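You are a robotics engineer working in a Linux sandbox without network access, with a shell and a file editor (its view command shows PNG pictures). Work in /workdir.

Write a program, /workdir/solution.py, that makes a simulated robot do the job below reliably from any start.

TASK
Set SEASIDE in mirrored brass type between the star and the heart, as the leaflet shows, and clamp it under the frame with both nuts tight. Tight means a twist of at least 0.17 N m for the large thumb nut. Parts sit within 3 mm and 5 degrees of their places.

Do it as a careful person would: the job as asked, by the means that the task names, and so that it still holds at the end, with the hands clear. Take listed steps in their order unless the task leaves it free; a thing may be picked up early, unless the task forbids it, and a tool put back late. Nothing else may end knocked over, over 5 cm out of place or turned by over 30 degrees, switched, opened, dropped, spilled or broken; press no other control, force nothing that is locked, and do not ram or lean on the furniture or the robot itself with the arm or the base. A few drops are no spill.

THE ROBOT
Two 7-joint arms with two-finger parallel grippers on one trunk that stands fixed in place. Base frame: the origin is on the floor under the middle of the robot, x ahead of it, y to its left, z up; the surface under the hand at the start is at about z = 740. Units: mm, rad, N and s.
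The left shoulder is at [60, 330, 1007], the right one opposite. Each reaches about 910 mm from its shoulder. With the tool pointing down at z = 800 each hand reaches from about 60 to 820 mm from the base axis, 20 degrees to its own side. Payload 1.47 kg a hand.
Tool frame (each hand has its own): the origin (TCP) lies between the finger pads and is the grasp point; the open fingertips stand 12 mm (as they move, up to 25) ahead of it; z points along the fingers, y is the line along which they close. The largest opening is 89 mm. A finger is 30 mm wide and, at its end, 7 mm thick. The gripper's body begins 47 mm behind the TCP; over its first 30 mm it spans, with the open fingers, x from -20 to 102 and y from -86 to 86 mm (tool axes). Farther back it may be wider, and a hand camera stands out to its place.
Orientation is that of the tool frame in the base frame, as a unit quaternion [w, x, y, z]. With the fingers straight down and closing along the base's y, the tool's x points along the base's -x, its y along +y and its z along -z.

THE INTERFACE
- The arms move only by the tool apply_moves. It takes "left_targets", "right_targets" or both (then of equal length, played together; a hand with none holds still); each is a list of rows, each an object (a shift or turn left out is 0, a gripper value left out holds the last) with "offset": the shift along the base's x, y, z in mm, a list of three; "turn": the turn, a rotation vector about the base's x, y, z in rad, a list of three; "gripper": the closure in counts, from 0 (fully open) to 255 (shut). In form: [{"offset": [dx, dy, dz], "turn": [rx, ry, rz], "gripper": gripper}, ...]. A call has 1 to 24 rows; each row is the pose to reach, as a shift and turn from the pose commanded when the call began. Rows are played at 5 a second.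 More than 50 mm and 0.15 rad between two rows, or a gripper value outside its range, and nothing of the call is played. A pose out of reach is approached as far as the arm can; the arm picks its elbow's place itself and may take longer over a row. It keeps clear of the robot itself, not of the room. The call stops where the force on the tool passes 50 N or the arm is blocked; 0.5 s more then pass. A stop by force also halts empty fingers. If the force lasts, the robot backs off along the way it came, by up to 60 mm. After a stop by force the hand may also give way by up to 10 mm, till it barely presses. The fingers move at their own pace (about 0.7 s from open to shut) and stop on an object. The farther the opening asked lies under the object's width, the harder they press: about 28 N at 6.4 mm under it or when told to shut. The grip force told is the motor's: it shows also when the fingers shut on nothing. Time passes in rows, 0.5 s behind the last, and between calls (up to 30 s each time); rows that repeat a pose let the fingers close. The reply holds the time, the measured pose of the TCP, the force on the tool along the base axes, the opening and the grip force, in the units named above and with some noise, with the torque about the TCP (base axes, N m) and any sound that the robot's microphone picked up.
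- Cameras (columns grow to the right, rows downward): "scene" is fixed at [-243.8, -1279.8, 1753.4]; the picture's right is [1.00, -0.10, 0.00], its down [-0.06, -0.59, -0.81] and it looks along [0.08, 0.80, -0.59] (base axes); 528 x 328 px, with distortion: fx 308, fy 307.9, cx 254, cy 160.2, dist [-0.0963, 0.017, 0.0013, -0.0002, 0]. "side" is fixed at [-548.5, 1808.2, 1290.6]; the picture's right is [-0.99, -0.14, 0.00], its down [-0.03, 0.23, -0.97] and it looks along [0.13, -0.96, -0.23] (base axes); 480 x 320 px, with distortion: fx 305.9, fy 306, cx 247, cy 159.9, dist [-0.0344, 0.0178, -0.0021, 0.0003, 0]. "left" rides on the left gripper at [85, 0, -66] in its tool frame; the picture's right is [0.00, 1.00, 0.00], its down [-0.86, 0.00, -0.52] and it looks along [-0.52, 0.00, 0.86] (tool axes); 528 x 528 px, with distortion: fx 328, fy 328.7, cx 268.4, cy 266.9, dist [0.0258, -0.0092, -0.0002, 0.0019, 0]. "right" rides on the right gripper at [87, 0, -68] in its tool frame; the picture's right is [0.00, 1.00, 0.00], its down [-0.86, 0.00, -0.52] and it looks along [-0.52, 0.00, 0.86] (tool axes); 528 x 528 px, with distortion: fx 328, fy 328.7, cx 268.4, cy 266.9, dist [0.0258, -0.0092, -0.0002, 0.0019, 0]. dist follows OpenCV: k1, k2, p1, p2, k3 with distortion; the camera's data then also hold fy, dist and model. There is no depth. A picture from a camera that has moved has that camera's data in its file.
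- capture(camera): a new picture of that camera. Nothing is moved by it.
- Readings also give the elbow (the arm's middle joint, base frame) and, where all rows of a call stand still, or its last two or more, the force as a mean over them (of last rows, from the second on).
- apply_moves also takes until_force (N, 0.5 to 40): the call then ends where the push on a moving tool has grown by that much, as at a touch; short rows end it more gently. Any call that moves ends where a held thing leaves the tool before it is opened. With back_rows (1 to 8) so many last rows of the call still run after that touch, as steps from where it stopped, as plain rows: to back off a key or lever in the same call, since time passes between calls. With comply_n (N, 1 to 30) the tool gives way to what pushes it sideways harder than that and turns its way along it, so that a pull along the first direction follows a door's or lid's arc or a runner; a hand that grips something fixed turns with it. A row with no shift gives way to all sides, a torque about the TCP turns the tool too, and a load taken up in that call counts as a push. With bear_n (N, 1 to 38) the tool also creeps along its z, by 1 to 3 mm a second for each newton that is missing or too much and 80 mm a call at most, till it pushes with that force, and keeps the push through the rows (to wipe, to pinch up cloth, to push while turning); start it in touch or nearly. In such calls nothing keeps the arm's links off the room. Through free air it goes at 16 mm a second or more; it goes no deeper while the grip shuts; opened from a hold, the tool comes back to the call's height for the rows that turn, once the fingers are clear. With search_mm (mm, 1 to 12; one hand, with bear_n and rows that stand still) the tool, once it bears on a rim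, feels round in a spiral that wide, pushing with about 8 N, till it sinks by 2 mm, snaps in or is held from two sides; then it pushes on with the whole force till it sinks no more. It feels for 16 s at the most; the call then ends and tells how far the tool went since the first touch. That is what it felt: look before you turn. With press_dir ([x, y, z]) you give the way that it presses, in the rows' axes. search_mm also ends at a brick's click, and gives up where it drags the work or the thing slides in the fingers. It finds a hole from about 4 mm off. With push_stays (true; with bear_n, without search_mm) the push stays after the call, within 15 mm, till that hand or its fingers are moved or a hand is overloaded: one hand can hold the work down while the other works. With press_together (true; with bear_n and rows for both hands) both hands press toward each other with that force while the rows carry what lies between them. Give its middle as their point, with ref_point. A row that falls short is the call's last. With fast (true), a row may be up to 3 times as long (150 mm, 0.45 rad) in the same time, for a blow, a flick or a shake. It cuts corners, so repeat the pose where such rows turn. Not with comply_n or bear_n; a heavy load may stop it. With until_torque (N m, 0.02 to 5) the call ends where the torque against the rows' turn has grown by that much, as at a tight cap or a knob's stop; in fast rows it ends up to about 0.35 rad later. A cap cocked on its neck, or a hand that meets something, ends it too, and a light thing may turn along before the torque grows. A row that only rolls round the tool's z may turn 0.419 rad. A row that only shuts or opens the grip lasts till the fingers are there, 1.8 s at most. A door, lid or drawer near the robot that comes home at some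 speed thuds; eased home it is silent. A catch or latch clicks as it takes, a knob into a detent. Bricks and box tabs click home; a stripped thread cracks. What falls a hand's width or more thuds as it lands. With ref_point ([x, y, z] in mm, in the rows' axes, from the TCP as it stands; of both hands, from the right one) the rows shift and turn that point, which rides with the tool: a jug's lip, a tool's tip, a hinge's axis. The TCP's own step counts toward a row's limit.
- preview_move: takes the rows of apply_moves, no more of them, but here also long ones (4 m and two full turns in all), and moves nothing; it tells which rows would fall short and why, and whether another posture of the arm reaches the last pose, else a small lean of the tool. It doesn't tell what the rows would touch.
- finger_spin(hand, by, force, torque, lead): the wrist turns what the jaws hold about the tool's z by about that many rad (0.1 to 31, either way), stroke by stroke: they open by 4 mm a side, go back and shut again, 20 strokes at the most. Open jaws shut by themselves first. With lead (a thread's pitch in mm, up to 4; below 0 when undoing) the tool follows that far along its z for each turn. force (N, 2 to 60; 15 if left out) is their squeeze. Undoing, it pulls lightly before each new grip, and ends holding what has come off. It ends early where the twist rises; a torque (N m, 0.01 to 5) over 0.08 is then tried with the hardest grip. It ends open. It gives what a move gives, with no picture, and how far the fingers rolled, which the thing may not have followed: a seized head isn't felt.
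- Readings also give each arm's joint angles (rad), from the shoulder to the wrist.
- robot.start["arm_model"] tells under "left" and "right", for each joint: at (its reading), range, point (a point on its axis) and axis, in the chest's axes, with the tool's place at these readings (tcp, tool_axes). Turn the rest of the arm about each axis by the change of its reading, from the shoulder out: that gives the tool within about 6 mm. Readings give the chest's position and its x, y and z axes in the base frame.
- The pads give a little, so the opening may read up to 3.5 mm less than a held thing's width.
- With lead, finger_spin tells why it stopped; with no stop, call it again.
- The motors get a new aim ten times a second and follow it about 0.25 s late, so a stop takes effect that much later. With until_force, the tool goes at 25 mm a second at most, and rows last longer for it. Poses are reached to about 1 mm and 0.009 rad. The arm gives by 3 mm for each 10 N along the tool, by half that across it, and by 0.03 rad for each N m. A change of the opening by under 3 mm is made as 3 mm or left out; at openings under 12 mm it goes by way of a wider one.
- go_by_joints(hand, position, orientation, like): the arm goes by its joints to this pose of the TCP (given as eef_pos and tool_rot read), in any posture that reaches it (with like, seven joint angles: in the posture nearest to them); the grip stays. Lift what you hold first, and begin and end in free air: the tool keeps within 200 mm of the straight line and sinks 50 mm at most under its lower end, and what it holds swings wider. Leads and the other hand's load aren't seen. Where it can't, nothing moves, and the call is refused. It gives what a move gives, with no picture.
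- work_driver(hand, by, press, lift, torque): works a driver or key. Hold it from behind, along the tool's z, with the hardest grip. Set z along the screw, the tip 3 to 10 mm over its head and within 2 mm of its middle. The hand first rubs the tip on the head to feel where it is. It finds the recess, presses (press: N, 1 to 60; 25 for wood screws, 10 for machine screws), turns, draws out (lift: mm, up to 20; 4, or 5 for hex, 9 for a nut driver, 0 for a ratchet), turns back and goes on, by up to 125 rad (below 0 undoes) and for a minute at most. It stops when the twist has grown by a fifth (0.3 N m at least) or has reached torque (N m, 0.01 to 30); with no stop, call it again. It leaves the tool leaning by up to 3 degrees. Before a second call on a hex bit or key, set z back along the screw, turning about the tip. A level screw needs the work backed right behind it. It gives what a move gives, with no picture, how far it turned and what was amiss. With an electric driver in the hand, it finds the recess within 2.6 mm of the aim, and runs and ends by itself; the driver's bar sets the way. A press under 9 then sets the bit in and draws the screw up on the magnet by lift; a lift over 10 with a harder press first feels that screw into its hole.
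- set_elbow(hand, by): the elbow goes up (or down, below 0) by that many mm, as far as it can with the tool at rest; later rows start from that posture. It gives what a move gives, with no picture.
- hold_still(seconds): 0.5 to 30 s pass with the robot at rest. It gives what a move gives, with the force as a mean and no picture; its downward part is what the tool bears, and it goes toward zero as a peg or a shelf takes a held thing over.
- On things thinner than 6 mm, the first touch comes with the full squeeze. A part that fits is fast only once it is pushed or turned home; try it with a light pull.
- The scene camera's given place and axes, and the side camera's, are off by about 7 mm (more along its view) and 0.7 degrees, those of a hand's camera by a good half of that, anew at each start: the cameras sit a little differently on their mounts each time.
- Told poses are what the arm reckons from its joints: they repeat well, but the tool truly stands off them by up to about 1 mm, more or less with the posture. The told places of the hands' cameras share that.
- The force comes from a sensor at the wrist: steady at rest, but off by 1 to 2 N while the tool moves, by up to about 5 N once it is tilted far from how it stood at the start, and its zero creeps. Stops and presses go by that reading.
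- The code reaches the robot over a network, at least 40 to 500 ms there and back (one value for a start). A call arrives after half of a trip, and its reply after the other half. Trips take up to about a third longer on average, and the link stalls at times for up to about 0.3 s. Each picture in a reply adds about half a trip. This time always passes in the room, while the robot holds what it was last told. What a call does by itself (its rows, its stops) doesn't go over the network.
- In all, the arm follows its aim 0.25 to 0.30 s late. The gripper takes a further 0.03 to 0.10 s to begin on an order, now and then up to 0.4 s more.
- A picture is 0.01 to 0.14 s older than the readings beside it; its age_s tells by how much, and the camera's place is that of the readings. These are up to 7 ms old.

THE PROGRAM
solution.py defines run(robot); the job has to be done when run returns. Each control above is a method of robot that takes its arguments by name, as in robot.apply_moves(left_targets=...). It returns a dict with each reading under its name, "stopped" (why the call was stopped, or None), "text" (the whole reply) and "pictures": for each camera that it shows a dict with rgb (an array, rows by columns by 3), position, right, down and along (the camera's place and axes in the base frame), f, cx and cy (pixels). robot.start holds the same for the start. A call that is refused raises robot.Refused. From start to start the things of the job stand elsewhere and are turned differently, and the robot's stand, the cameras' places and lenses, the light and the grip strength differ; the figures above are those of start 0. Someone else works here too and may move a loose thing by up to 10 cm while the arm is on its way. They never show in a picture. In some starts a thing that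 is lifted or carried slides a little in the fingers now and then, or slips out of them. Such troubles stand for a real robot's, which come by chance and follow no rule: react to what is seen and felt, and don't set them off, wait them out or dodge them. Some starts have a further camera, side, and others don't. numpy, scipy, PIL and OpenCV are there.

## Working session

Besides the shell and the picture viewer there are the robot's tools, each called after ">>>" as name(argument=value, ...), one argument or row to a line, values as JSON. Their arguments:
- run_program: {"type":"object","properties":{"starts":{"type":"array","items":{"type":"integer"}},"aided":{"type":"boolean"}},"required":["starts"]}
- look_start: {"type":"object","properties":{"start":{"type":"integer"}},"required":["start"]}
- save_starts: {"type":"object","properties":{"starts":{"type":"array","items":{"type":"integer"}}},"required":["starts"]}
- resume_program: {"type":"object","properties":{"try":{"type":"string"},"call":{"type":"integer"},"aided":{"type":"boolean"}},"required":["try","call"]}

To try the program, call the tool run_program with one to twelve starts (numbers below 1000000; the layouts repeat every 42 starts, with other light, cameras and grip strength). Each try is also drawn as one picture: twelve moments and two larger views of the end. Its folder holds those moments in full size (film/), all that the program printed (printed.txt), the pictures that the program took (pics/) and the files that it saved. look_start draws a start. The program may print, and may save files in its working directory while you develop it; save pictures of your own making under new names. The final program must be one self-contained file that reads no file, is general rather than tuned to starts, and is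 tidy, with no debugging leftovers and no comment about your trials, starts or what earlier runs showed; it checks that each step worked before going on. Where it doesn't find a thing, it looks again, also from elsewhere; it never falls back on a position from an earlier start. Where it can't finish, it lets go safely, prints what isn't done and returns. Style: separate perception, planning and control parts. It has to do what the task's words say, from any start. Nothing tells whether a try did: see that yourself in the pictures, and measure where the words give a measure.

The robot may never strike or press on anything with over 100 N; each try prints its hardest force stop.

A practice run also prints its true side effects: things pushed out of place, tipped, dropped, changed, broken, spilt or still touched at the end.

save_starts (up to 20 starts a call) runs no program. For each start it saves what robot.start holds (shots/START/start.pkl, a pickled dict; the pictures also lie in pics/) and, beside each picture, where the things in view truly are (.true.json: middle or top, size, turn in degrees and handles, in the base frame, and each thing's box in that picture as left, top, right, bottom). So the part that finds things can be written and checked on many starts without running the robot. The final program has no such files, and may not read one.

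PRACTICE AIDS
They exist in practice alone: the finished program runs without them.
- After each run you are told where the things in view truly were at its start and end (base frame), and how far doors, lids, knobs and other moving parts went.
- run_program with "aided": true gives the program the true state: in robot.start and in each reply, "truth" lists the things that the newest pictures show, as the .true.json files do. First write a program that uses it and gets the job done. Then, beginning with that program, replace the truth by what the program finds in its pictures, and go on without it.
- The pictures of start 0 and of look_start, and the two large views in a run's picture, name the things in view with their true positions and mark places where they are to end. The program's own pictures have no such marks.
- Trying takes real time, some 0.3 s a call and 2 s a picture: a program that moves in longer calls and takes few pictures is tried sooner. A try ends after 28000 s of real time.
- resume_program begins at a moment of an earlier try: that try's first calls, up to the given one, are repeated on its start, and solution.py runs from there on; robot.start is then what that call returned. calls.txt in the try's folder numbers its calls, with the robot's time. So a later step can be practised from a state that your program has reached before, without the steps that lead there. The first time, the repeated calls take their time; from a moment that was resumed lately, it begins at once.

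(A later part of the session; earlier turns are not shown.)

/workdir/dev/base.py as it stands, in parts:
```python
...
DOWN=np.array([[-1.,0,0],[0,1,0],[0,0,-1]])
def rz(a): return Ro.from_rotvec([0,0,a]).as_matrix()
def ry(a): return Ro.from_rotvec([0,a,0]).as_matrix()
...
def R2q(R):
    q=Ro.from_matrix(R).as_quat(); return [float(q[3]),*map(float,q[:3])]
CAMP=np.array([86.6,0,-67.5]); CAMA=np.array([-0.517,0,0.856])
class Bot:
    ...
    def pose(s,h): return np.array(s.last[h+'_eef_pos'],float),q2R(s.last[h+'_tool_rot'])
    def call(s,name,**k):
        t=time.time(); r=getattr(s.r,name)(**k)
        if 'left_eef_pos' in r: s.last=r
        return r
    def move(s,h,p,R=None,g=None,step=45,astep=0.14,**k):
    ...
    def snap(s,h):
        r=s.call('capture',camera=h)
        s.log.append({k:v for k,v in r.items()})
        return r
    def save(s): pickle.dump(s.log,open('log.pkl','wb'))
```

>>> run_program(
  starts=[0],
  aided=true,
)

```text
start 0: the program ran to its end; ended at 26 s after 27 calls; force stops 0; side effects: none; picture: runs/005_start0/film.png
truly, at the start (base frame, mm): type holder middle [599.0, 30.0, 760.0], turned 44.0 degrees; star type middle [612.0, 218.0, 760.0], turned -90.0 degrees; letter s type middle [684.0, 278.0, 760.0], turned 90.0 degrees; letter e type middle [540.0, 398.0, 760.0], turned -82.0 degrees; letter a type middle [540.0, 218.0, 760.0], turned -90.0 degrees; letter s type middle [612.0, 338.0, 760.0], turned 0.0 degrees; letter i type middle [540.0, 338.0, 760.0], turned -96.0 degrees; letter d type middle [700.0, 338.0, 760.0], turned -30.0 degrees; letter e type middle [612.0, 278.0, 760.0], turned 180.0 degrees; heart type middle [540.0, 278.0, 760.0], turned -85.0 degrees; clamp frame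 middle [666.0, -290.0, 756.0], turned -111.0 degrees; large thumb nut middle [574.0, -247.0, 758.0], turned -77.0 degrees; large thumb nut middle [567.0, -316.0, 758.0], turned -91.0 degrees; letter t type middle [612.0, 398.0, 760.0], turned 85.0 degrees; type board middle [610.0, 320.0, 744.0], turned -90.0 degrees; letter r type middle [684.0, 398.0, 760.0], turned -90.0 degrees
truly, at the end (base frame, mm): type holder middle [599.0, 30.0, 760.0], turned 44.0 degrees; star type middle [612.0, 218.0, 760.0], turned -90.0 degrees; letter s type middle [684.0, 278.0, 760.0], turned 90.0 degrees; letter e type middle [540.0, 398.0, 760.0], turned -82.0 degrees; letter a type middle [540.0, 218.0, 760.0], turned -90.0 degrees; letter s type middle [612.0, 338.0, 760.0], turned 0.0 degrees; letter i type middle [540.0, 338.0, 760.0], turned -96.0 degrees; letter d type middle [700.0, 338.0, 760.0], turned -30.0 degrees; letter e type middle [612.0, 278.0, 760.0], turned 180.0 degrees; heart type middle [540.0, 278.0, 760.0], turned -85.0 degrees; clamp frame middle [666.0, -290.0, 756.0], turned -111.0 degrees; large thumb nut middle [574.0, -247.0, 758.0], turned -77.0 degrees; large thumb nut middle [567.0, -316.0, 758.0], turned -91.0 degrees; clamp board middle [612.0, -307.0, 748.0], turned -91.0 degrees; type board middle [610.0, 320.0, 744.0], turned -90.0 degrees; letter t type middle [612.0, 398.0, 760.0], turned 85.0 degrees
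['Refused', 'start']
taken dict_keys(['stopped', 'text', 'taken', 'truth', 'pictures'])
move right [ 560    0 1060] err [-0.7  0.2  0.9] [-0.23 -0.12 -0.02] None t 2.5 []
time: 2.5
left_eef_pos: [427.2, 320.8, 1065.2]
left_tool_rot: [0.001, 0.0, 1.0, 0.001]
left_force: [0.0, 0.0, -0.1]
left_torque: [0.0, -0.01, 0.0]
left_gripper_width: 88.9
left_finger_force: 0.0
left_joint angles: [0.929, -0.531, -0.695, 2.121, -0.333, 1.45, -2.794]
left_elbow: [19.0, 441.1, 1280.2]
right_eef_pos: [559.3, 0.2, 1060.9]
right_tool_rot: [0.076, 0.0, 0.997, -0.002]
right_force: [-0.4, -0.6, -0.1]
right_torque: [0.05, -0.07, 0.02]
right_gripper_width: 88.9
right_finger_force: 0.0
right_joint angles: [0.585, 0.325, 0.044, 1.389, -0.11, 1.309, -2.494]
right_elbow: [178.0, -249.0, 1268.0]
right joints allow a turn about the tool's z of: [5.76, -0.524]
chest position: [0.0, 0.1, 1007.1]
chest axes: [[1.0, 0.0, 0.0], [0.0, 1.0, 0.0], [0.0, 0.0, 1.0]]
move right [ 700   60 1050] err [-59.8 -25.7   3.3] [-0.01 -1.49  0.11] None t 4.1 []
move right [ 700  -60 1050] err [-40.   60.9   2.3] [ 0.11 -1.04  0.12] None t 6.2 []
move right [690 -60 950] err [0.6 0.2 0.7] [ 0.34 -0.12  0.13] None t 7.8 []
move right [690  60 950] err [ -1.4 -40.8  -1.9] [-0.11  0.23 -0.12] None t 9.5 []
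move right [626.79  56.94 917.58] err [ 60.81 -37.44  30.82] [ 13.74 -34.59 -42.65] None t 10.6 []
move right [626.06   2.14 877.58] err [57.14 15.56 66.22] [-13.48 -32.36  41.61] None t 11.7 []
move right [580.09  49.47 880.82] err [ 0.31 -1.17 -0.32] [-0.32  0.13 -0.21] None t 13.8 []
move right [ 696.15 -304.02  897.58] err [-26.95  78.12  -4.38] [-3.7  -5.63 -5.23] None t 16.6 []
move right [ 523.3 -280.   854.1] err [-0.5 -0.1  0.2] [-0.28 -0.19  0.31] None t 19.1 []
move left [650.71 308.   917.58] err [-18.81   0.6   11.62] [ 0.22 -2.7  -0.06] None t 22.4 []
move left [563.2 308.  863.7] err [0.3 0.1 1.7] [0.   0.34 0.  ] None t 24.3 []
move left [513.3 308.  854.1] err [-0.5  1.5 -0.6] [-0.32 -0.53 -0.16] None t 25.8 []
```

```bash
cd /workdir; ls runs/005_start0 runs/005_start0/pics; cat runs/005_start0/calls.txt | head -40; cat > dev/mont.py <<'E'
import sys, cv2, numpy as np
# usage: mont.py out cols scale rot files...
out,cols,scale,rot=sys.argv[1],int(sys.argv[2]),float(sys.argv[3]),int(sys.argv[4])
ims=[]
for f in sys.argv[5:]:
    im=cv2.imread(f)
    if rot: im=im[::-1,::-1]
    im=cv2.resize(im,None,fx=scale,fy=scale,interpolation=cv2.INTER_CUBIC if scale>1 else cv2.INTER_AREA).copy()
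    cv2.putText(im,f.split('/')[-1],(5,15),0,0.5,(0,0,255),1)
    ims.append(im)
h=max(i.shape[0] for i in ims); w=max(i.shape[1] for i in ims)
rows=(len(ims)+cols-1)//cols
M=np.zeros((rows*h,cols*w,3),np.uint8)
for k,i in enumerate(ims): M[k//cols*h:k//cols*h+i.shape[0],k%cols*w:k%cols*w+i.shape[1]]=i
cv2.imwrite(out,M)
E
python3 dev/mont.py /tmp/a.png 3 1.2 1 $(ls runs/005_start0/pics/*right.png | sed -n 3,8p)
```

```text
runs/005_start0:
calls.txt
film
film.png
log.pkl
pics
printed.txt
solution.py

runs/005_start0/pics:
000_left.json
000_left.png
000_right.json
000_right.png
000_scene.json
000_scene.png
000_side.json
000_side.png
001_right.json
001_right.png
003_right.json
003_right.png
005_right.json
005_right.png
008_right.json
008_right.png
010_right.json
010_right.png
012_right.json
012_right.png
014_right.json
014_right.png
017_right.json
017_right.png
019_right.json
019_right.png
021_right.json
021_right.png
024_right.json
024_right.png
027_left.json
027_left.png
029_left.json
029_left.png
031_left.json
031_left.png
1 0.1 s capture
2 2.5 s apply_moves
3 2.6 s capture
4 4.1 s apply_moves
5 4.2 s capture
6 6.2 s apply_moves
7 6.3 s capture
8 7.8 s apply_moves
9 8.0 s capture
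10 9.5 s apply_moves
11 9.7 s capture
12 10.6 s apply_moves
13 10.8 s capture
14 11.7 s apply_moves
15 11.8 s capture
16 13.8 s apply_moves
17 14.0 s capture
18 16.6 s apply_moves
19 16.7 s capture
20 19.1 s apply_moves
21 19.2 s capture
22 22.4 s apply_moves
23 22.5 s capture
24 24.3 s apply_moves
25 24.4 s capture
26 25.8 s apply_moves
27 25.9 s capture
```

View /tmp/a.png

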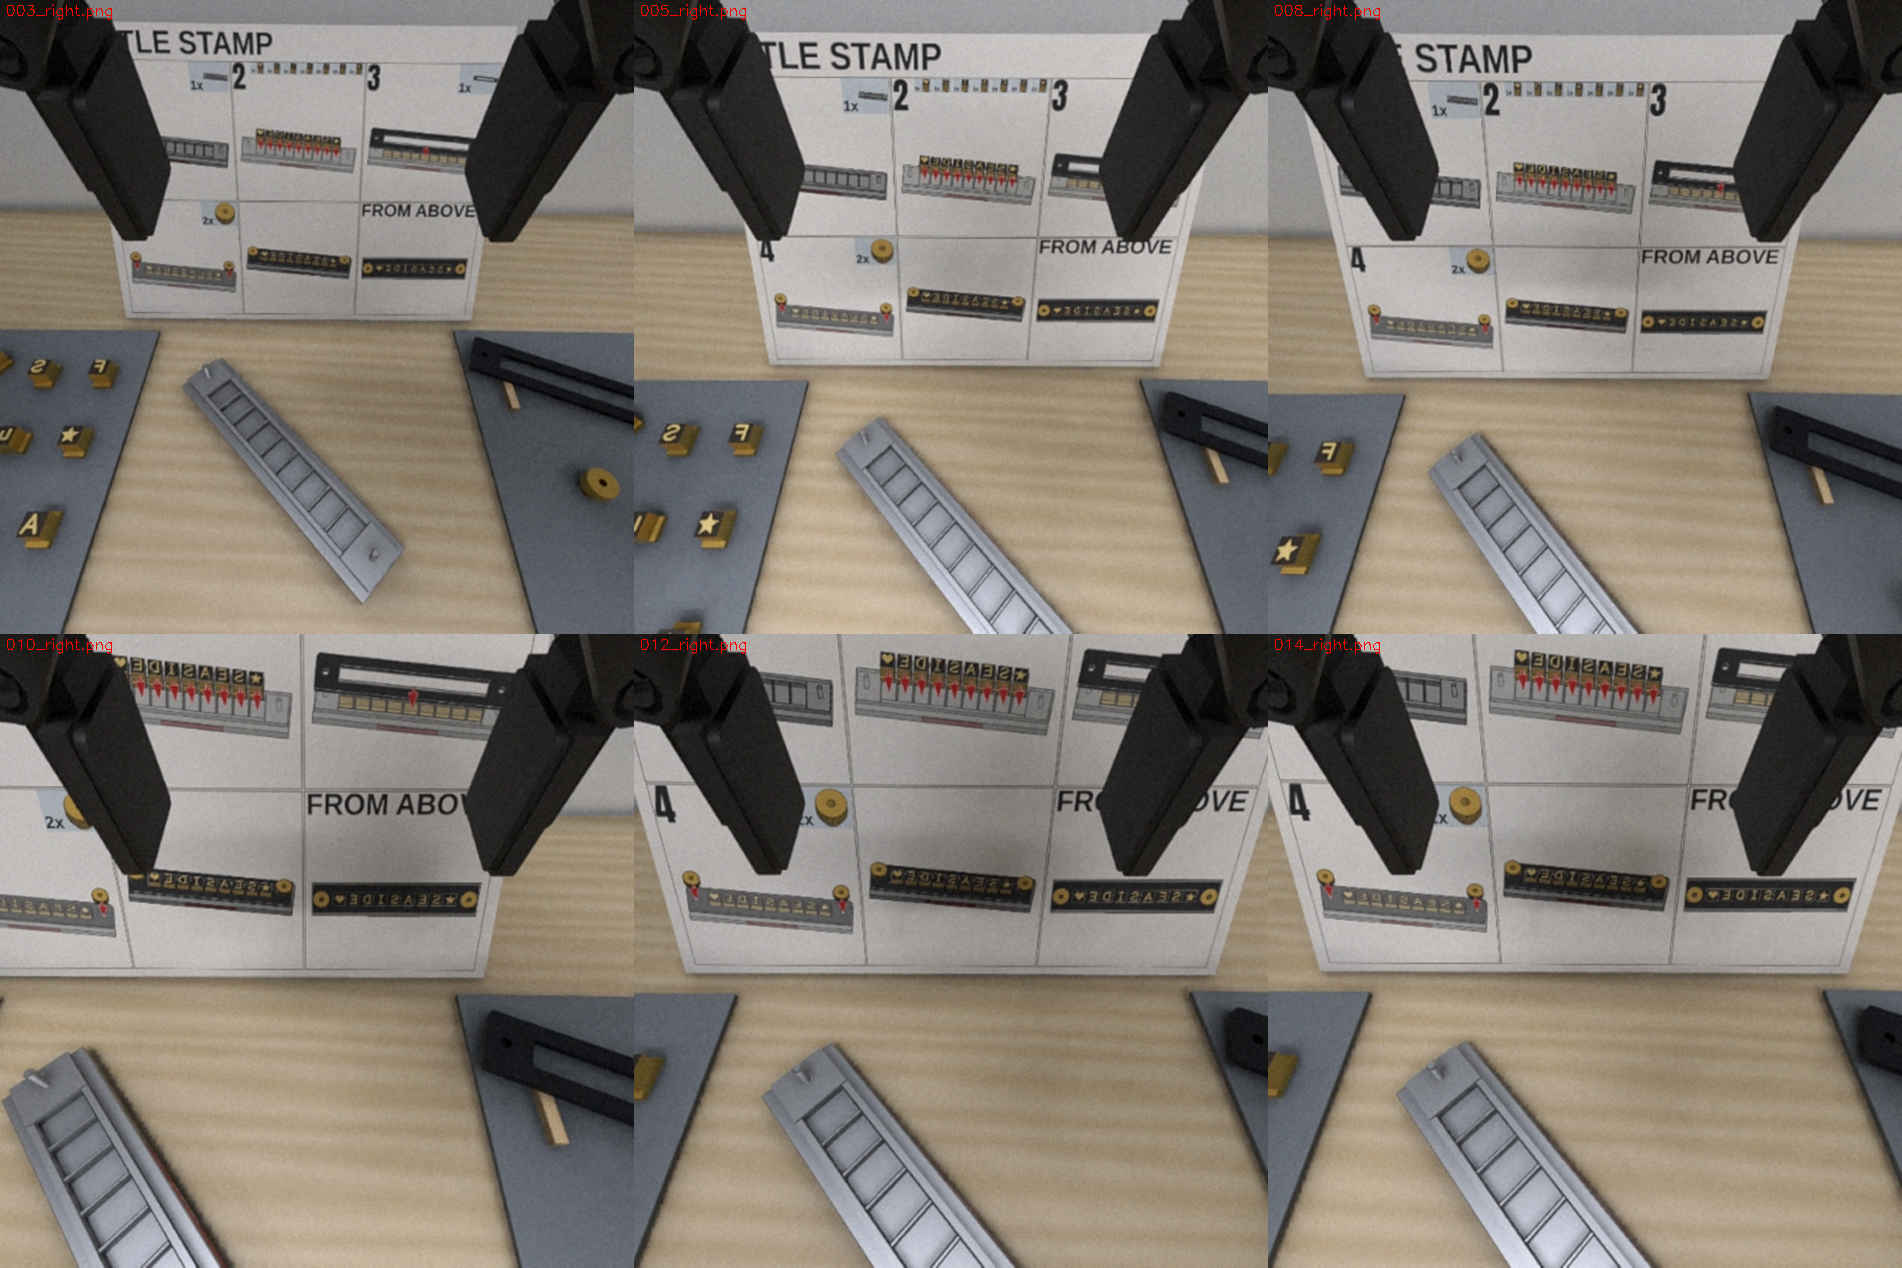

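```bash
cd /workdir; P=runs/005_start0/pics; python3 dev/mont.py /tmp/a.png 3 1.25 1 $P/019_right.png $P/021_right.png $P/024_right.png $P/027_left.png $P/029_left.png $P/031_left.png; python3 - <<'E'
import cv2
im=cv2.imread('/workdir/runs/005_start0/pics/012_right.png')[::-1,::-1]
cv2.imwrite('/tmp/b.png',cv2.resize(im[0:250,20:528],None,fx=3.5,fy=3.5,interpolation=cv2.INTER_CUBIC))
E
```

```text
(no output)
```

View /tmp/a.png

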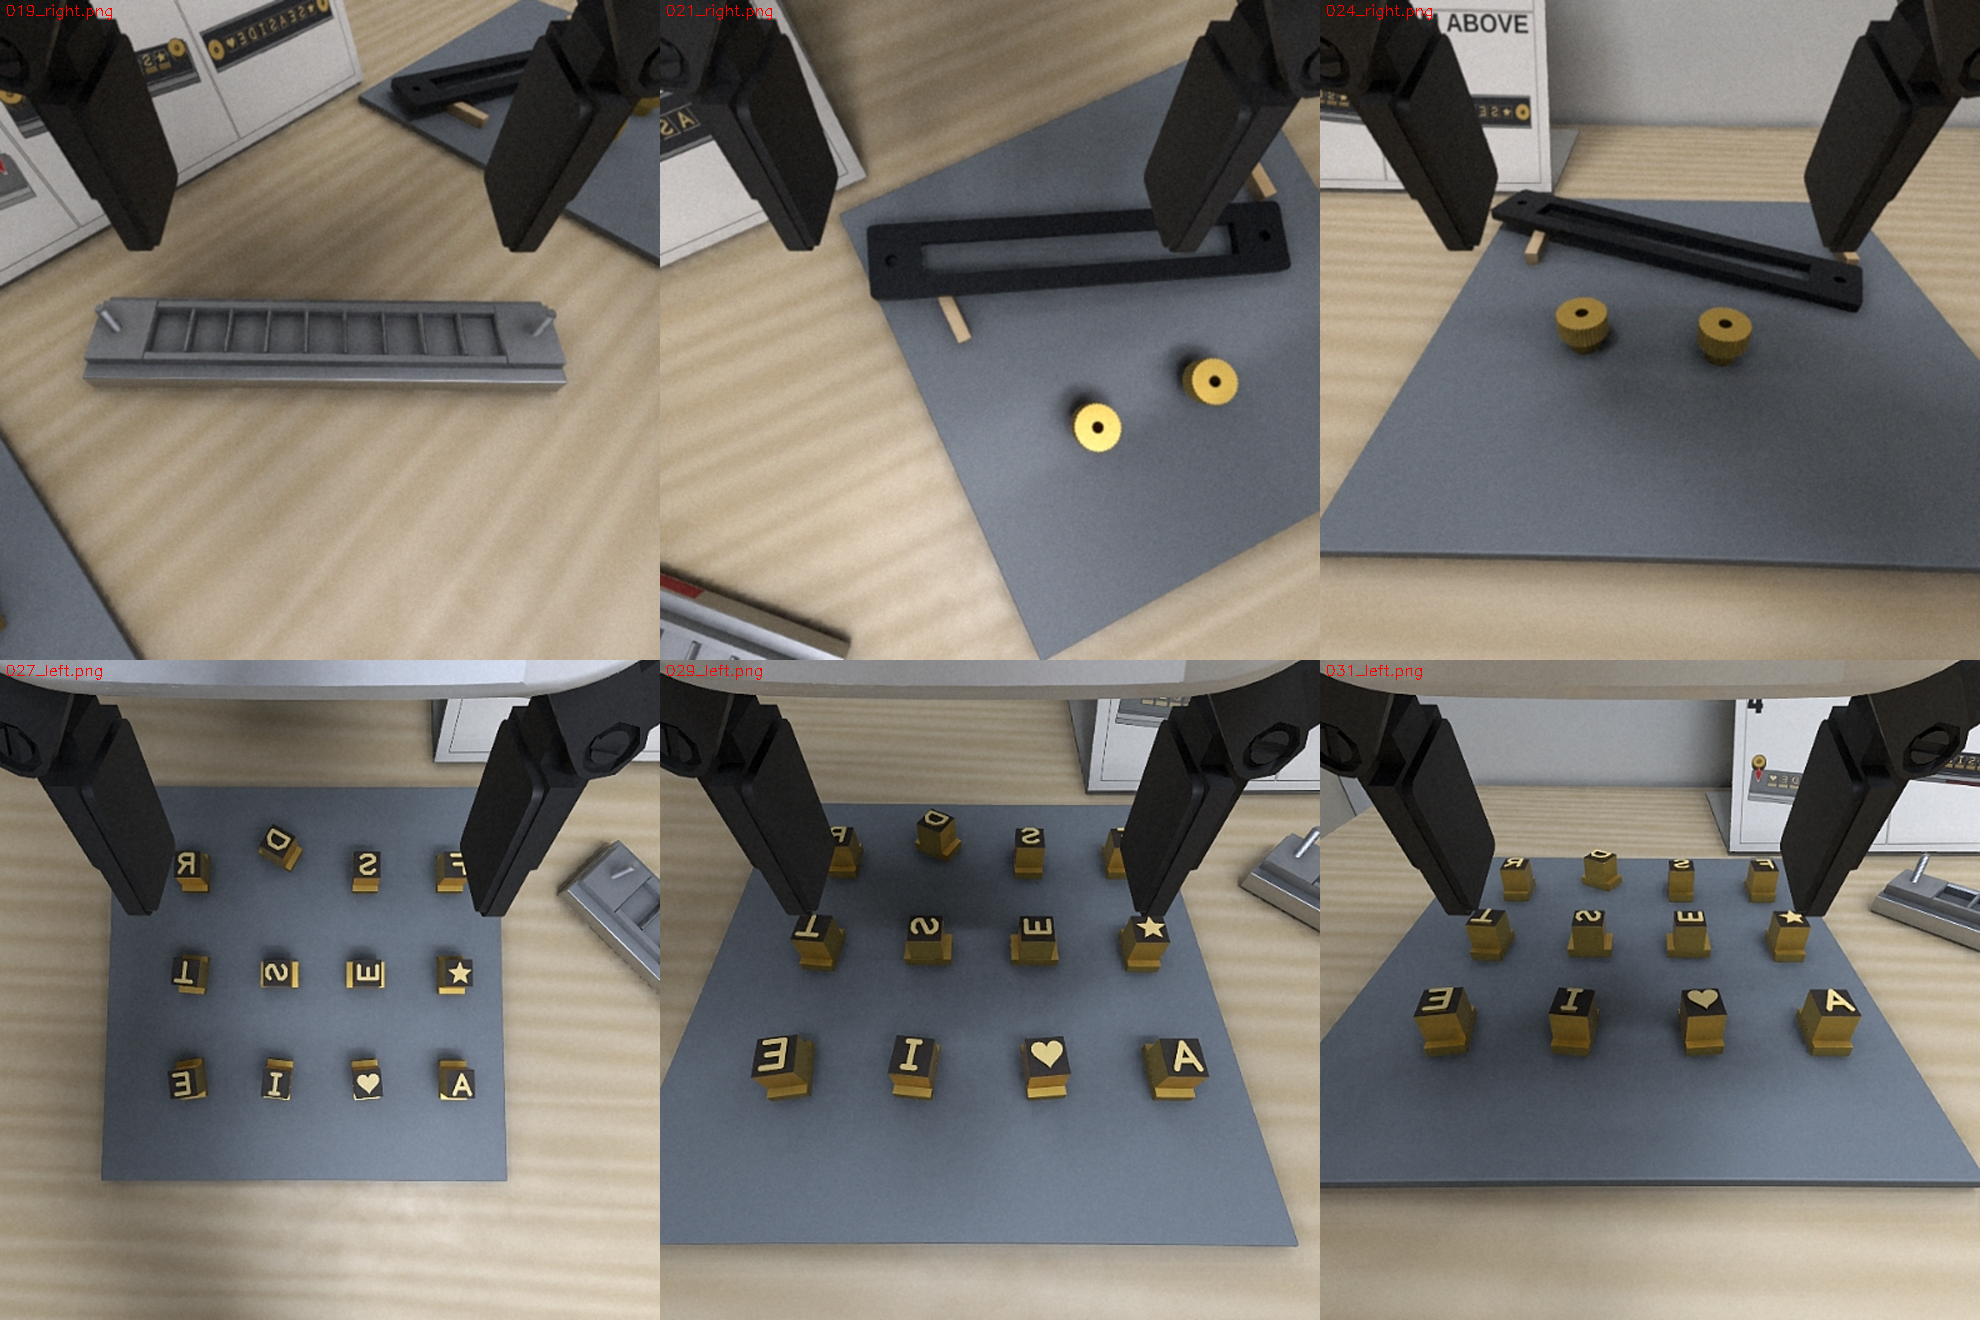

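View /tmp/b.png

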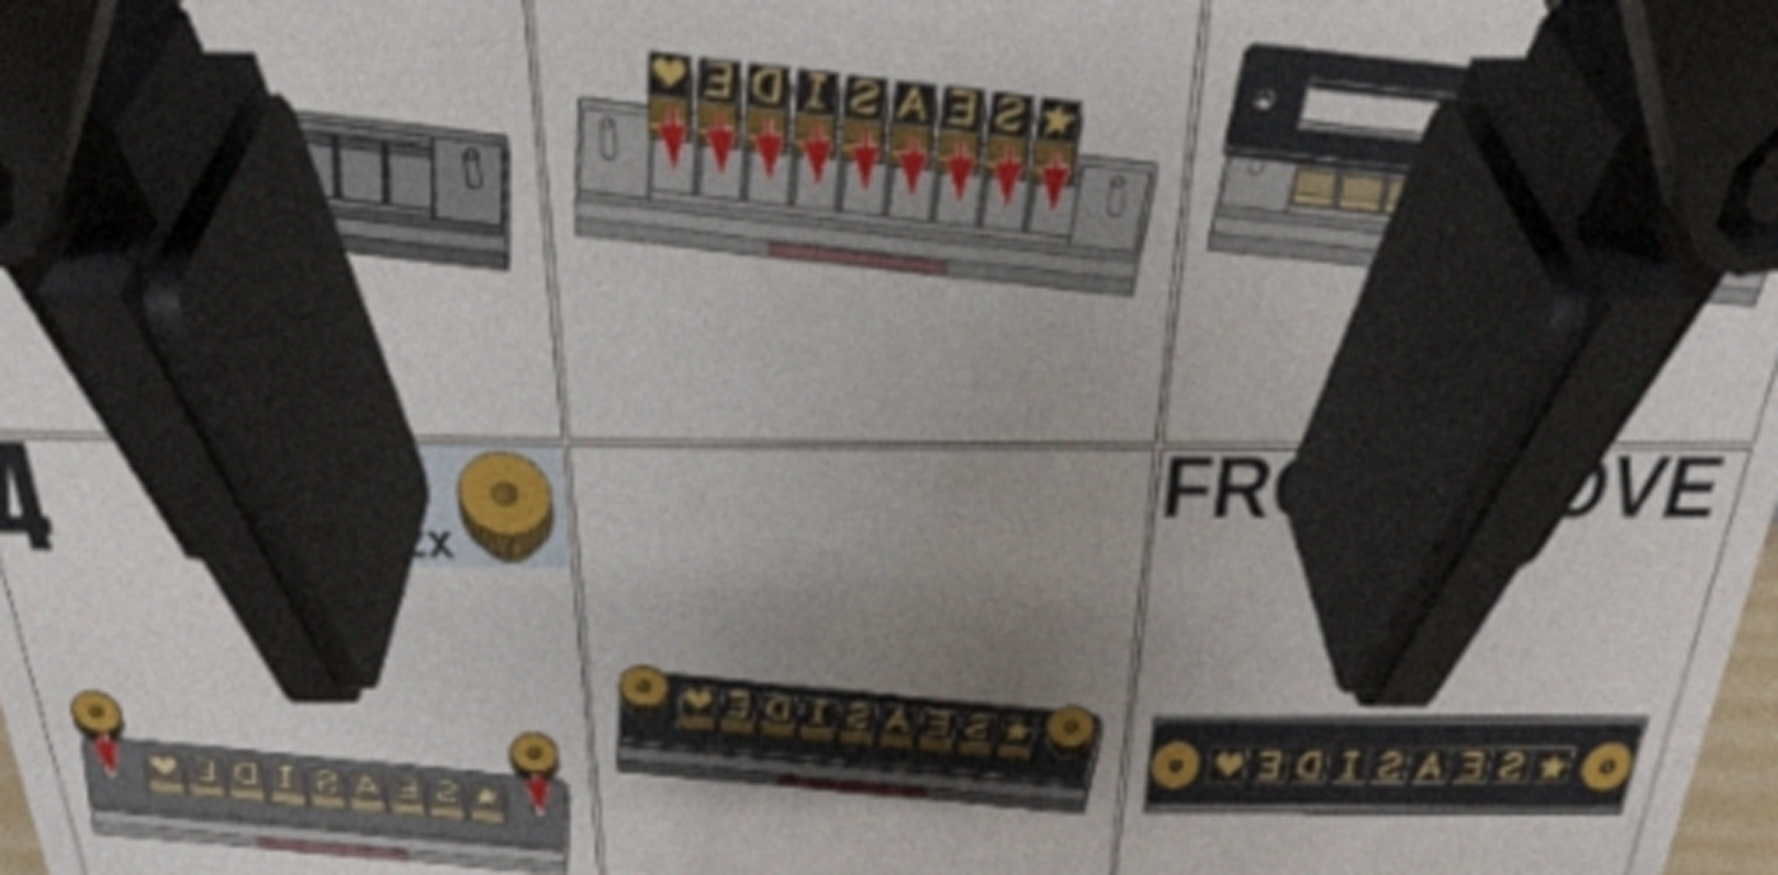

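```bash
cd /workdir && cat >> dev/base.py <<'E'

class Kin:
    def __init__(s,start,h):
        m=start['arm_model'][h]; s.h=h
        s.q0=np.array(m['at']); s.lim=np.array(m['range']); c=np.array(start['chest position'])
        s.pt=np.array(m['point'])+c; s.ax=np.array(m['axis']); s.ax/=np.linalg.norm(s.ax,axis=1)[:,None]
        s.p0=np.array(m['tcp'])+c; s.R0=Ro.from_matrix(np.array(m['tool_axes']).T).as_matrix()
        s.sgn=1 if h=='left' else -1
    def fk(s,q):
        R=np.eye(3); t=np.zeros(3); P=[];A=[]
        for i in range(7):
            P.append(R@s.pt[i]+t); A.append(R@s.ax[i])
            Ri=cv2.Rodrigues(s.ax[i]*(q[i]-s.q0[i]))[0]
            t=t+R@(s.pt[i]-Ri@s.pt[i]); R=R@Ri
        return R@s.p0+t,R@s.R0,np.array(P),np.array(A)
    def ik(s,p,R,q=None):
        if q is None:
            d=np.array(p)-s.pt[0]; az=np.arctan2(d[1],d[0])
            yaw=np.arctan2(-R[1,0],-R[0,0])
            q=np.array([-s.sgn*az,0.3,0,1.3,0,1.0,(s.sgn*(yaw-az))%(2*np.pi)-np.pi])
        q=np.array(q,float)
        for it in range(60):
            pp,RR,P,A=s.fk(q)
            e=np.r_[p-pp,300*cv2.Rodrigues(R@RR.T)[0].ravel()]
            if np.linalg.norm(e)<0.01 : break
            J=np.vstack([np.cross(A,pp-P).T,300*A.T]); J[:,2]*=0.2
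            dq=J.T@np.linalg.solve(J@J.T+25*np.eye(6),e); dq[2]*=0.2
            q=np.clip(q+dq/max(1,np.abs(dq).max()/0.3),s.lim[:,0]+0.03,s.lim[:,1]-0.03)
        return q,np.linalg.norm(e)
def goj(b,h,p,R):
    k=Kin(b.r.start,h); q,e=k.ik(np.array(p,float),R)
    if e>1: print('unreachable',h,p,e); return None
    try: r=b.call('go_by_joints',hand=h,position=list(map(float,p)),orientation=R2q(R),like=list(map(float,q)))
    except b.r.Refused as ex: print('refused',ex); return None
    p1,R1=b.pose(h)
    print('goj',h,np.array(p),'err',p1-p,Ro.from_matrix(R1@R.T).as_rotvec()*57.3,r['stopped'],'t',r['time'],'q',q,np.array(r[h+'_joint angles']))
    return r
def lookj(b,h,target,dist,R):
    p=np.array(target,float)-R@(CAMP+CAMA*dist)
    if goj(b,h,p,R) is not None:
        r=b.snap(h); r=b.log[-1]; r['state']={k:v for k,v in b.last.items() if k not in('pictures','truth')}
E
cat > dev/e2.py <<'E'
def run(robot):
    b=Bot(robot); D=np.radians
    T=[590,308,772]
    for yaw,tilt,dist in [(25,0,240),(60,0,240),(90,0,220),(130,0,240),(180,0,240),(180,25,240),(230,0,220),(270,0,240),(270,25,220),(315,0,240),(315,25,200),(90,25,200),(90,-20,220)]:
        lookj(b,'left',T,dist,rz(D(yaw))@ry(D(tilt))@DOWN)
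    # close views of single types
    for T,yaw,tilt,dist in [([540,338,772],90,25,140),([612,338,772],90,25,140),([612,338,772],180,25,140),([540,398,760],90,-25,190),([540,218,760],-60,-25,190),([540,278,772],180,25,140)]:
        lookj(b,'left',T,dist,rz(D(yaw))@ry(D(tilt))@DOWN)
    goj(b,'left',[420,400,950],rz(0.5)@DOWN)
    H=np.array([599,30,760]); ax=np.array([np.cos(D(44)),np.sin(D(44)),0])
    for s,yaw,tilt,dist in [(0,-46,0,230),(0,-46,22,220),(-70,-46,25,150),(-70,-136,25,150),(-70,-136,0,170),(-70,-226,25,150),(-70,-226,0,170),(-70,-226,-25,190),(-100,20,-25,190),(-60,10,0,170),(0,-226,0,220),(-100,-46,-30,200)]:
        lookj(b,'right',H+ax*s,dist,rz(D(yaw))@ry(D(tilt))@DOWN)
    for T,yaw,tilt,dist in [([666,-290,756],-21,15,240),([630,-380,756],-21,20,160),([630,-380,756],-111,0,170),([570,-280,760],-20,-35,200),([570,-280,760],-90,25,150),([666,-290,756],-111,0,220),([666,-290,756],-291,0,220)]:
        lookj(b,'right',T,dist,rz(D(yaw))@ry(D(tilt))@DOWN)
    # precision of small moves
    goj(b,'right',[450,-100,850],rz(-1)@DOWN)
    for i in range(4): b.move('right',[450,-60,830],rz(-1)@DOWN)
    for i in range(6): b.move('right',[450+0.3*i,-60,830-0.3*i],rz(-1)@DOWN)
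    for g in (0,60,120,160,200,230,255):
        r=b.call('apply_moves',right_targets=[dict(gripper=g)]); print(g,r['right_gripper_width'],r['right_finger_force'],r['time'],r['right_eef_pos'])
        b.snap('right'); b.log[-1]['state']={k:v for k,v in b.last.items() if k not in('pictures','truth')}
    b.save()
E
cat dev/base.py dev/e2.py > solution.py
```

```text
(no output)
```

>>> run_program(
  starts=[0],
)

```text
start 0: the program ran to its end; ended at 128 s after 102 calls; force stops 0; side effects: none; picture: runs/006_start0/film.png
truly, at the start (base frame, mm): type holder middle [599.0, 30.0, 760.0], turned 44.0 degrees; star type middle [612.0, 218.0, 760.0], turned -90.0 degrees; letter s type middle [684.0, 278.0, 760.0], turned 90.0 degrees; letter e type middle [540.0, 398.0, 760.0], turned -82.0 degrees; letter a type middle [540.0, 218.0, 760.0], turned -90.0 degrees; letter s type middle [612.0, 338.0, 760.0], turned 0.0 degrees; letter i type middle [540.0, 338.0, 760.0], turned -96.0 degrees; letter d type middle [700.0, 338.0, 760.0], turned -30.0 degrees; letter e type middle [612.0, 278.0, 760.0], turned 180.0 degrees; heart type middle [540.0, 278.0, 760.0], turned -85.0 degrees; clamp frame middle [666.0, -290.0, 756.0], turned -111.0 degrees; large thumb nut middle [574.0, -247.0, 758.0], turned -77.0 degrees; large thumb nut middle [567.0, -316.0, 758.0], turned -91.0 degrees; letter t type middle [612.0, 398.0, 760.0], turned 85.0 degrees; type board middle [610.0, 320.0, 744.0], turned -90.0 degrees; letter r type middle [684.0, 398.0, 760.0], turned -90.0 degrees
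truly, at the end (base frame, mm): type holder middle [599.0, 30.0, 760.0], turned 44.0 degrees; star type middle [612.0, 218.0, 760.0], turned -90.0 degrees; letter s type middle [684.0, 278.0, 760.0], turned 90.0 degrees; letter e type middle [540.0, 398.0, 760.0], turned -82.0 degrees; letter a type middle [540.0, 218.0, 760.0], turned -90.0 degrees; letter s type middle [612.0, 338.0, 760.0], turned 0.0 degrees; letter i type middle [540.0, 338.0, 760.0], turned -96.0 degrees; letter d type middle [700.0, 338.0, 760.0], turned -30.0 degrees; letter e type middle [612.0, 278.0, 760.0], turned 180.0 degrees; heart type middle [540.0, 278.0, 760.0], turned -85.0 degrees; clamp frame middle [666.0, -290.0, 756.0], turned -111.0 degrees; large thumb nut middle [574.0, -247.0, 758.0], turned -77.0 degrees; large thumb nut middle [567.0, -316.0, 758.0], turned -91.0 degrees; letter t type middle [612.0, 398.0, 760.0], turned 85.0 degrees; type board middle [610.0, 320.0, 744.0], turned -90.0 degrees; clamp board middle [612.0, -307.0, 748.0], turned -91.0 degrees
64] [0.07 0.18 0.08] None t 87.4 q [ 0.03  0.77  0.    1.1   0.1   1.52 -2.77] [-0.01  0.77  0.06  1.09  0.06  1.52 -2.75]
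goj right [ 655.58 -389.82  819.94] err [ 0.02 -0.28 -0.64] [-0.09  0.17 -0.27] None t 88.7 q [-0.13  0.91  0.    1.07  0.08  1.5  -2.93] [-0.15  0.92  0.04  1.07  0.05  1.5  -2.91]
goj right [ 630.46 -378.8   834.02] err [ 0.44 -0.    0.58] [ 0.16 -0.03  0.06] None t 91.8 q [-0.09  0.49 -0.    1.78 -0.    0.87 -1.29] [-0.08  0.49 -0.    1.78  0.    0.88 -1.29]
goj right [ 501.18 -254.95  835.31] err [0.32 0.35 0.69] [-0.01  0.15  0.19] None t 94.5 q [ 0.15  0.02  0.01  2.55 -1.5   0.28 -1.22] [ 0.14  0.02  0.02  2.55 -1.49  0.28 -1.23]
goj right [ 570.   -313.94  811.37] err [0.1  0.14 0.33] [-0.09  0.22  0.13] None t 97.9 q [-0.12  0.4   0.    2.02  0.58  0.87 -2.1 ] [-0.15  0.4   0.03  2.02  0.56  0.87 -2.09]
goj right [ 675.73 -264.66  876.82] err [-0.43  0.36  0.18] [-0.12 -0.22 -0.1 ] None t 100.3 q [ 0.11  0.59 -0.    1.49 -0.    1.06 -1.1 ] [ 0.1   0.58  0.01  1.5  -0.01  1.06 -1.09]
goj right [ 656.27 -315.34  876.82] err [-0.27 -0.26 -0.22] [0.09 0.06 0.06] None t 104.8 q [ 0.02  0.51 -0.    1.62 -0.    1.02  1.96] [ 0.04  0.51 -0.02  1.61  0.01  1.02  1.95]
goj right [ 450 -100  850] err [ 0.   0.  -0.2] [ 0.09 -0.31  0.07] None t 109.8 q [ 0.53  0.11  0.    2.27 -0.    0.76 -1.61] [ 0.45  0.11  0.09  2.28 -0.02  0.75 -1.6 ]
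move right [450 -60 830] err [-0.3  0.1  0.2] [-0.04  0.41 -0.09] None t 110.7 []
move right [450 -60 830] err [0.8 0.5 0.3] [-0.01 -0.26  0.07] None t 111.6 []
move right [450 -60 830] err [-0.8 -1.1  0. ] [0.01 0.26 0.07] None t 112.5 []
move right [450 -60 830] err [0.5 0.2 0.1] [-0.01 -0.26 -0.09] None t 113.3 []
move right [450. -60. 830.] err [ 0.3  0.3 -0.2] [0.01 0.26 0.07] None t 114.2 []
move right [450.3 -60.  829.7] err [-0.1  0.3  0.1] [-0.01 -0.26  0.07] None t 115.1 []
move right [450.6 -60.  829.4] err [-0.7  0.2 -1.1] [ 0.01  0.26 -0.03] None t 116.0 []
move right [450.9 -60.  829.1] err [ 0.  -0.6  0.8] [ 0.09 -0.31  0.07] None t 116.8 []
move right [451.2 -60.  828.8] err [-0.2  0.  -0.2] [ 0.01  0.26 -0.03] None t 117.7 []
move right [451.5 -60.  828.5] err [0.5 0.1 0.2] [ 0.01  0.26 -0.03] None t 118.6 []
0 88.9 0.1 119.5 [451.9, -59.8, 828.7]
60 68.0 0.1 121.0 [451.9, -59.8, 828.7]
120 46.9 0.1 122.2 [451.9, -59.8, 828.7]
160 32.8 0.0 123.5 [451.9, -59.8, 828.7]
200 18.7 0.1 124.8 [451.9, -59.8, 828.7]
230 7.9 0.0 126.1 [451.9, -59.8, 828.7]
255 0.0 22.4 127.4 [451.9, -59.8, 828.7]
```

```bash
cd /workdir; cut -c1-130 runs/006_start0/printed.txt | head -36; P=runs/006_start0/pics; ls $P | grep png | tr '\n' ' '; python3 dev/mont.py /tmp/a.png 3 1.25 1 $(ls $P/*left.png | tail -6)
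```

```text
goj left [556.03 292.16 909.94] err [ 0.57 -0.16  0.06] [0.22 0.05 0.07] None t 1.9 q [ 0.08  0.15  0.    2.03  0.    0.96 -2.63] 
goj left [571.26 275.54 909.94] err [0.24 0.16 0.06] [0.14 0.21 0.26] None t 3.8 q [ 0.11  0.2   0.    1.96  0.    0.98 -1.99] [ 0
goj left [590.   280.86 892.82] err [ 0.   -0.46  0.08] [ 0.08  0.08 -0.08] None t 5.4 q [ 0.09  0.28  0.    1.9   0.    0.96 -1.4
goj left [614.09 279.29 909.94] err [ 0.11 -0.09 -0.24] [ 0.05  0.1  -0.05] None t 7.3 q [ 0.09  0.34  0.    1.77  0.    1.03 -0.7
goj left [627.48 308.   909.94] err [ 0.42 -0.1  -0.74] [0.   0.11 0.11] None t 9.3 q [0.04 0.38 0.   1.72 0.   1.05 0.04] [ 0.04 
goj left [565.67 308.   912.86] err [-0.07  0.1   0.44] [-0.05 -0.18  0.22] None t 11.2 q [ 0.04 -0.03  0.    2.42 -0.06  0.32  0.
goj left [607.45 328.79 892.82] err [ 0.25  0.41 -0.02] [0.16 0.2  0.05] None t 13.2 q [0.   0.33 0.   1.84 0.   0.98 0.88] [ 0.01
goj left [590.   345.48 909.94] err [-0.4  -0.38 -0.24] [-0.   -0.16  0.16] None t 15.0 q [-0.03  0.25  0.    1.89  0.    1.    1.
goj left [590.   281.54 892.97] err [-0.1   0.16 -0.07] [-0.09  0.1  -0.06] None t 16.7 q [ 0.26  0.36 -0.    1.81 -0.47  1.13  2.
goj left [563.5  334.5  909.94] err [ 0.2  -0.6  -0.24] [-0.06  0.15 -0.03] None t 19.1 q [-0.01  0.17  0.    2.    0.    0.97  2.
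goj left [610.22 287.78 873.08] err [-0.32  0.32 -0.38] [ 0.09 -0.03 -0.17] None t 21.7 q [ 0.18  0.67 -0.    1.36 -0.24  1.48  2.
goj left [590.   336.6  873.08] err [-0.3   0.4   0.32] [ 0.01 -0.18 -0.04] None t 27.9 q [-0.17  0.36  0.    1.88  0.5   1.04 -2.
goj left [590.   241.17 876.25] err [0.4  0.13 0.25] [0.12 0.08 0.01] None t 30.0 q [ 0.3   0.39 -0.    1.8  -0.38  1.08 -1.08] [ 
goj left [540.   373.01 813.43] err [ 0.    0.39 -0.23] [-0.07 -0.1  -0.06] None t 32.4 q [-0.25  0.35  0.    2.08  0.55  0.9  -2.
goj left [612.   373.01 813.43] err [-0.1  -0.41 -0.33] [ 0.01  0.14 -0.11] None t 33.8 q [-0.23  0.54  0.01  1.78  0.51  0.99 -2.
goj left [576.99 338.   813.43] err [-0.59 -0.2   0.67] [ 0.14 -0.07 -0.09] None t 37.2 q [-0.01  0.25  0.    2.43  0.07  0.02 -0.
goj left [540.   347.25 841.31] err [-0.2   0.55  0.09] [-0.09  0.1  -0.06] None t 39.4 q [ 0.13  0.26 -0.    2.13 -0.56  0.9  -1.
goj left [514.63 261.95 841.31] err [0.37 0.15 0.39] [-0.01 -0.05  0.05] None t 43.3 q [ 0.06  0.07 -0.    2.43  0.78  0.52  1.49]
goj left [504.99 278.   813.43] err [0.51 0.6  0.77] [0.2  0.04 0.16] None t 46.2 q [ 0.    0.09 -0.01  2.62 -0.82 -0.01  0.81] [ 
goj left [420 400 950] err [-0.3  0.7  0. ] [-0.14  0.08 -0.05] None t 51.3 q [-0.19 -0.33  0.    2.42  0.    1.05 -2.83] [-0.14 -
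goj right [576.56  53.24 889.38] err [-0.26  0.26 -0.38] [-0.11  0.04  0.1 ] None t 53.1 q [ 0.64  0.67 -0.    1.32 -0.    1.15 -1
goj right [612.96  15.54 882.19] err [-0.16  0.36  0.11] [-0.21 -0.14  0.24] None t 54.6 q [ 0.43  0.84  0.01  1.07  0.36  1.38 -2
goj right [572.22 -43.04 811.37] err [ 0.08 -0.36  0.23] [ 0.23 -0.01  0.24] None t 56.4 q [ 0.37  0.7   0.01  1.52  0.44  1.14 -2
goj right [524.23 -42.2  811.37] err [-0.43  0.    0.03] [ 0.   -0.04  0.03] None t 59.1 q [ 0.57  0.33  0.03  2.29  0.57  0.12 -0
goj right [549.57 -17.73 838.02] err [0.03 0.43 0.18] [-0.06 -0.15  0.16] None t 61.1 q [ 0.57  0.51  0.    1.74 -0.    0.9  -0.2 
goj right [525.07   5.79 811.37] err [0.13 0.11 0.23] [ 0.08 -0.14 -0.27] None t 64.6 q [ 0.77  0.55 -0.01  1.79 -0.57  0.88  1.95
goj right [549.54 -19.55 838.02] err [0.96 0.45 0.88] [-0.06  0.15  0.2 ] None t 66.3 q [ 0.56  0.51 -0.    1.74 -0.    0.9   1.37
goj right [583.9  -55.13 841.31] err [ 0.6  -0.07 -0.01] [-0.09 -0.24 -0.18] None t 68.0 q [0.34 0.68 0.   1.46 0.42 1.23 0.96] [0
goj right [479.38 -56.82 841.31] err [0.02 0.12 0.39] [-0.21 -0.03  0.13] None t 72.9 q [ 0.54  0.13 -0.01  2.45 -0.55  0.15 -2.42
goj right [554.57 -11.9  838.02] err [0.63 0.   0.38] [ 0.12 -0.1  -0.02] None t 74.8 q [ 0.57  0.53 -0.    1.7  -0.    0.91 -2.74
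goj right [617.85  10.48 880.82] err [ 0.55  0.12 -0.52] [0.2  0.17 0.1 ] None t 80.4 q [ 0.55  0.72 -0.    1.26 -0.    1.16  1.35
goj right [480.94   8.3  841.41] err [ 0.36  0.2  -0.61] [-0.13 -0.04  0.02] None t 84.2 q [ 0.86  0.43 -0.    1.89 -0.64  0.98 -1
goj right [ 665.53 -289.82  898.94] err [-0.23 -0.28 -0.64] [0.07 0.18 0.08] None t 87.4 q [ 0.03  0.77  0.    1.1   0.1   1.52 -2
goj right [ 655.58 -389.82  819.94] err [ 0.02 -0.28 -0.64] [-0.09  0.17 -0.27] None t 88.7 q [-0.13  0.91  0.    1.07  0.08  1.5 
goj right [ 630.46 -378.8   834.02] err [ 0.44 -0.    0.58] [ 0.16 -0.03  0.06] None t 91.8 q [-0.09  0.49 -0.    1.78 -0.    0.87
goj right [ 501.18 -254.95  835.31] err [0.32 0.35 0.69] [-0.01  0.15  0.19] None t 94.5 q [ 0.15  0.02  0.01  2.55 -1.5   0.28 -1
000_left.png 000_right.png 000_scene.png 000_side.png 002_left.png 004_left.png 007_left.png 009_left.png 011_left.png 014_left.png 016_left.png 018_left.png 021_left.png 023_left.png 025_left.png 029_left.png 031_left.png 033_left.png 036_left.png 038_left.png 041_left.png 043_left.png 046_left.png 050_right.png 052_right.png 055_right.png 057_right.png 059_right.png 062_right.png 064_right.png 066_right.png 069_right.png 071_right.png 074_right.png 076_right.png 079_right.png 081_right.png 083_right.png 086_right.png 088_right.png 091_right.png 093_right.png 108_right.png 110_right.png 113_right.png 115_right.png 117_right.png 119_right.png 121_right.png 
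```

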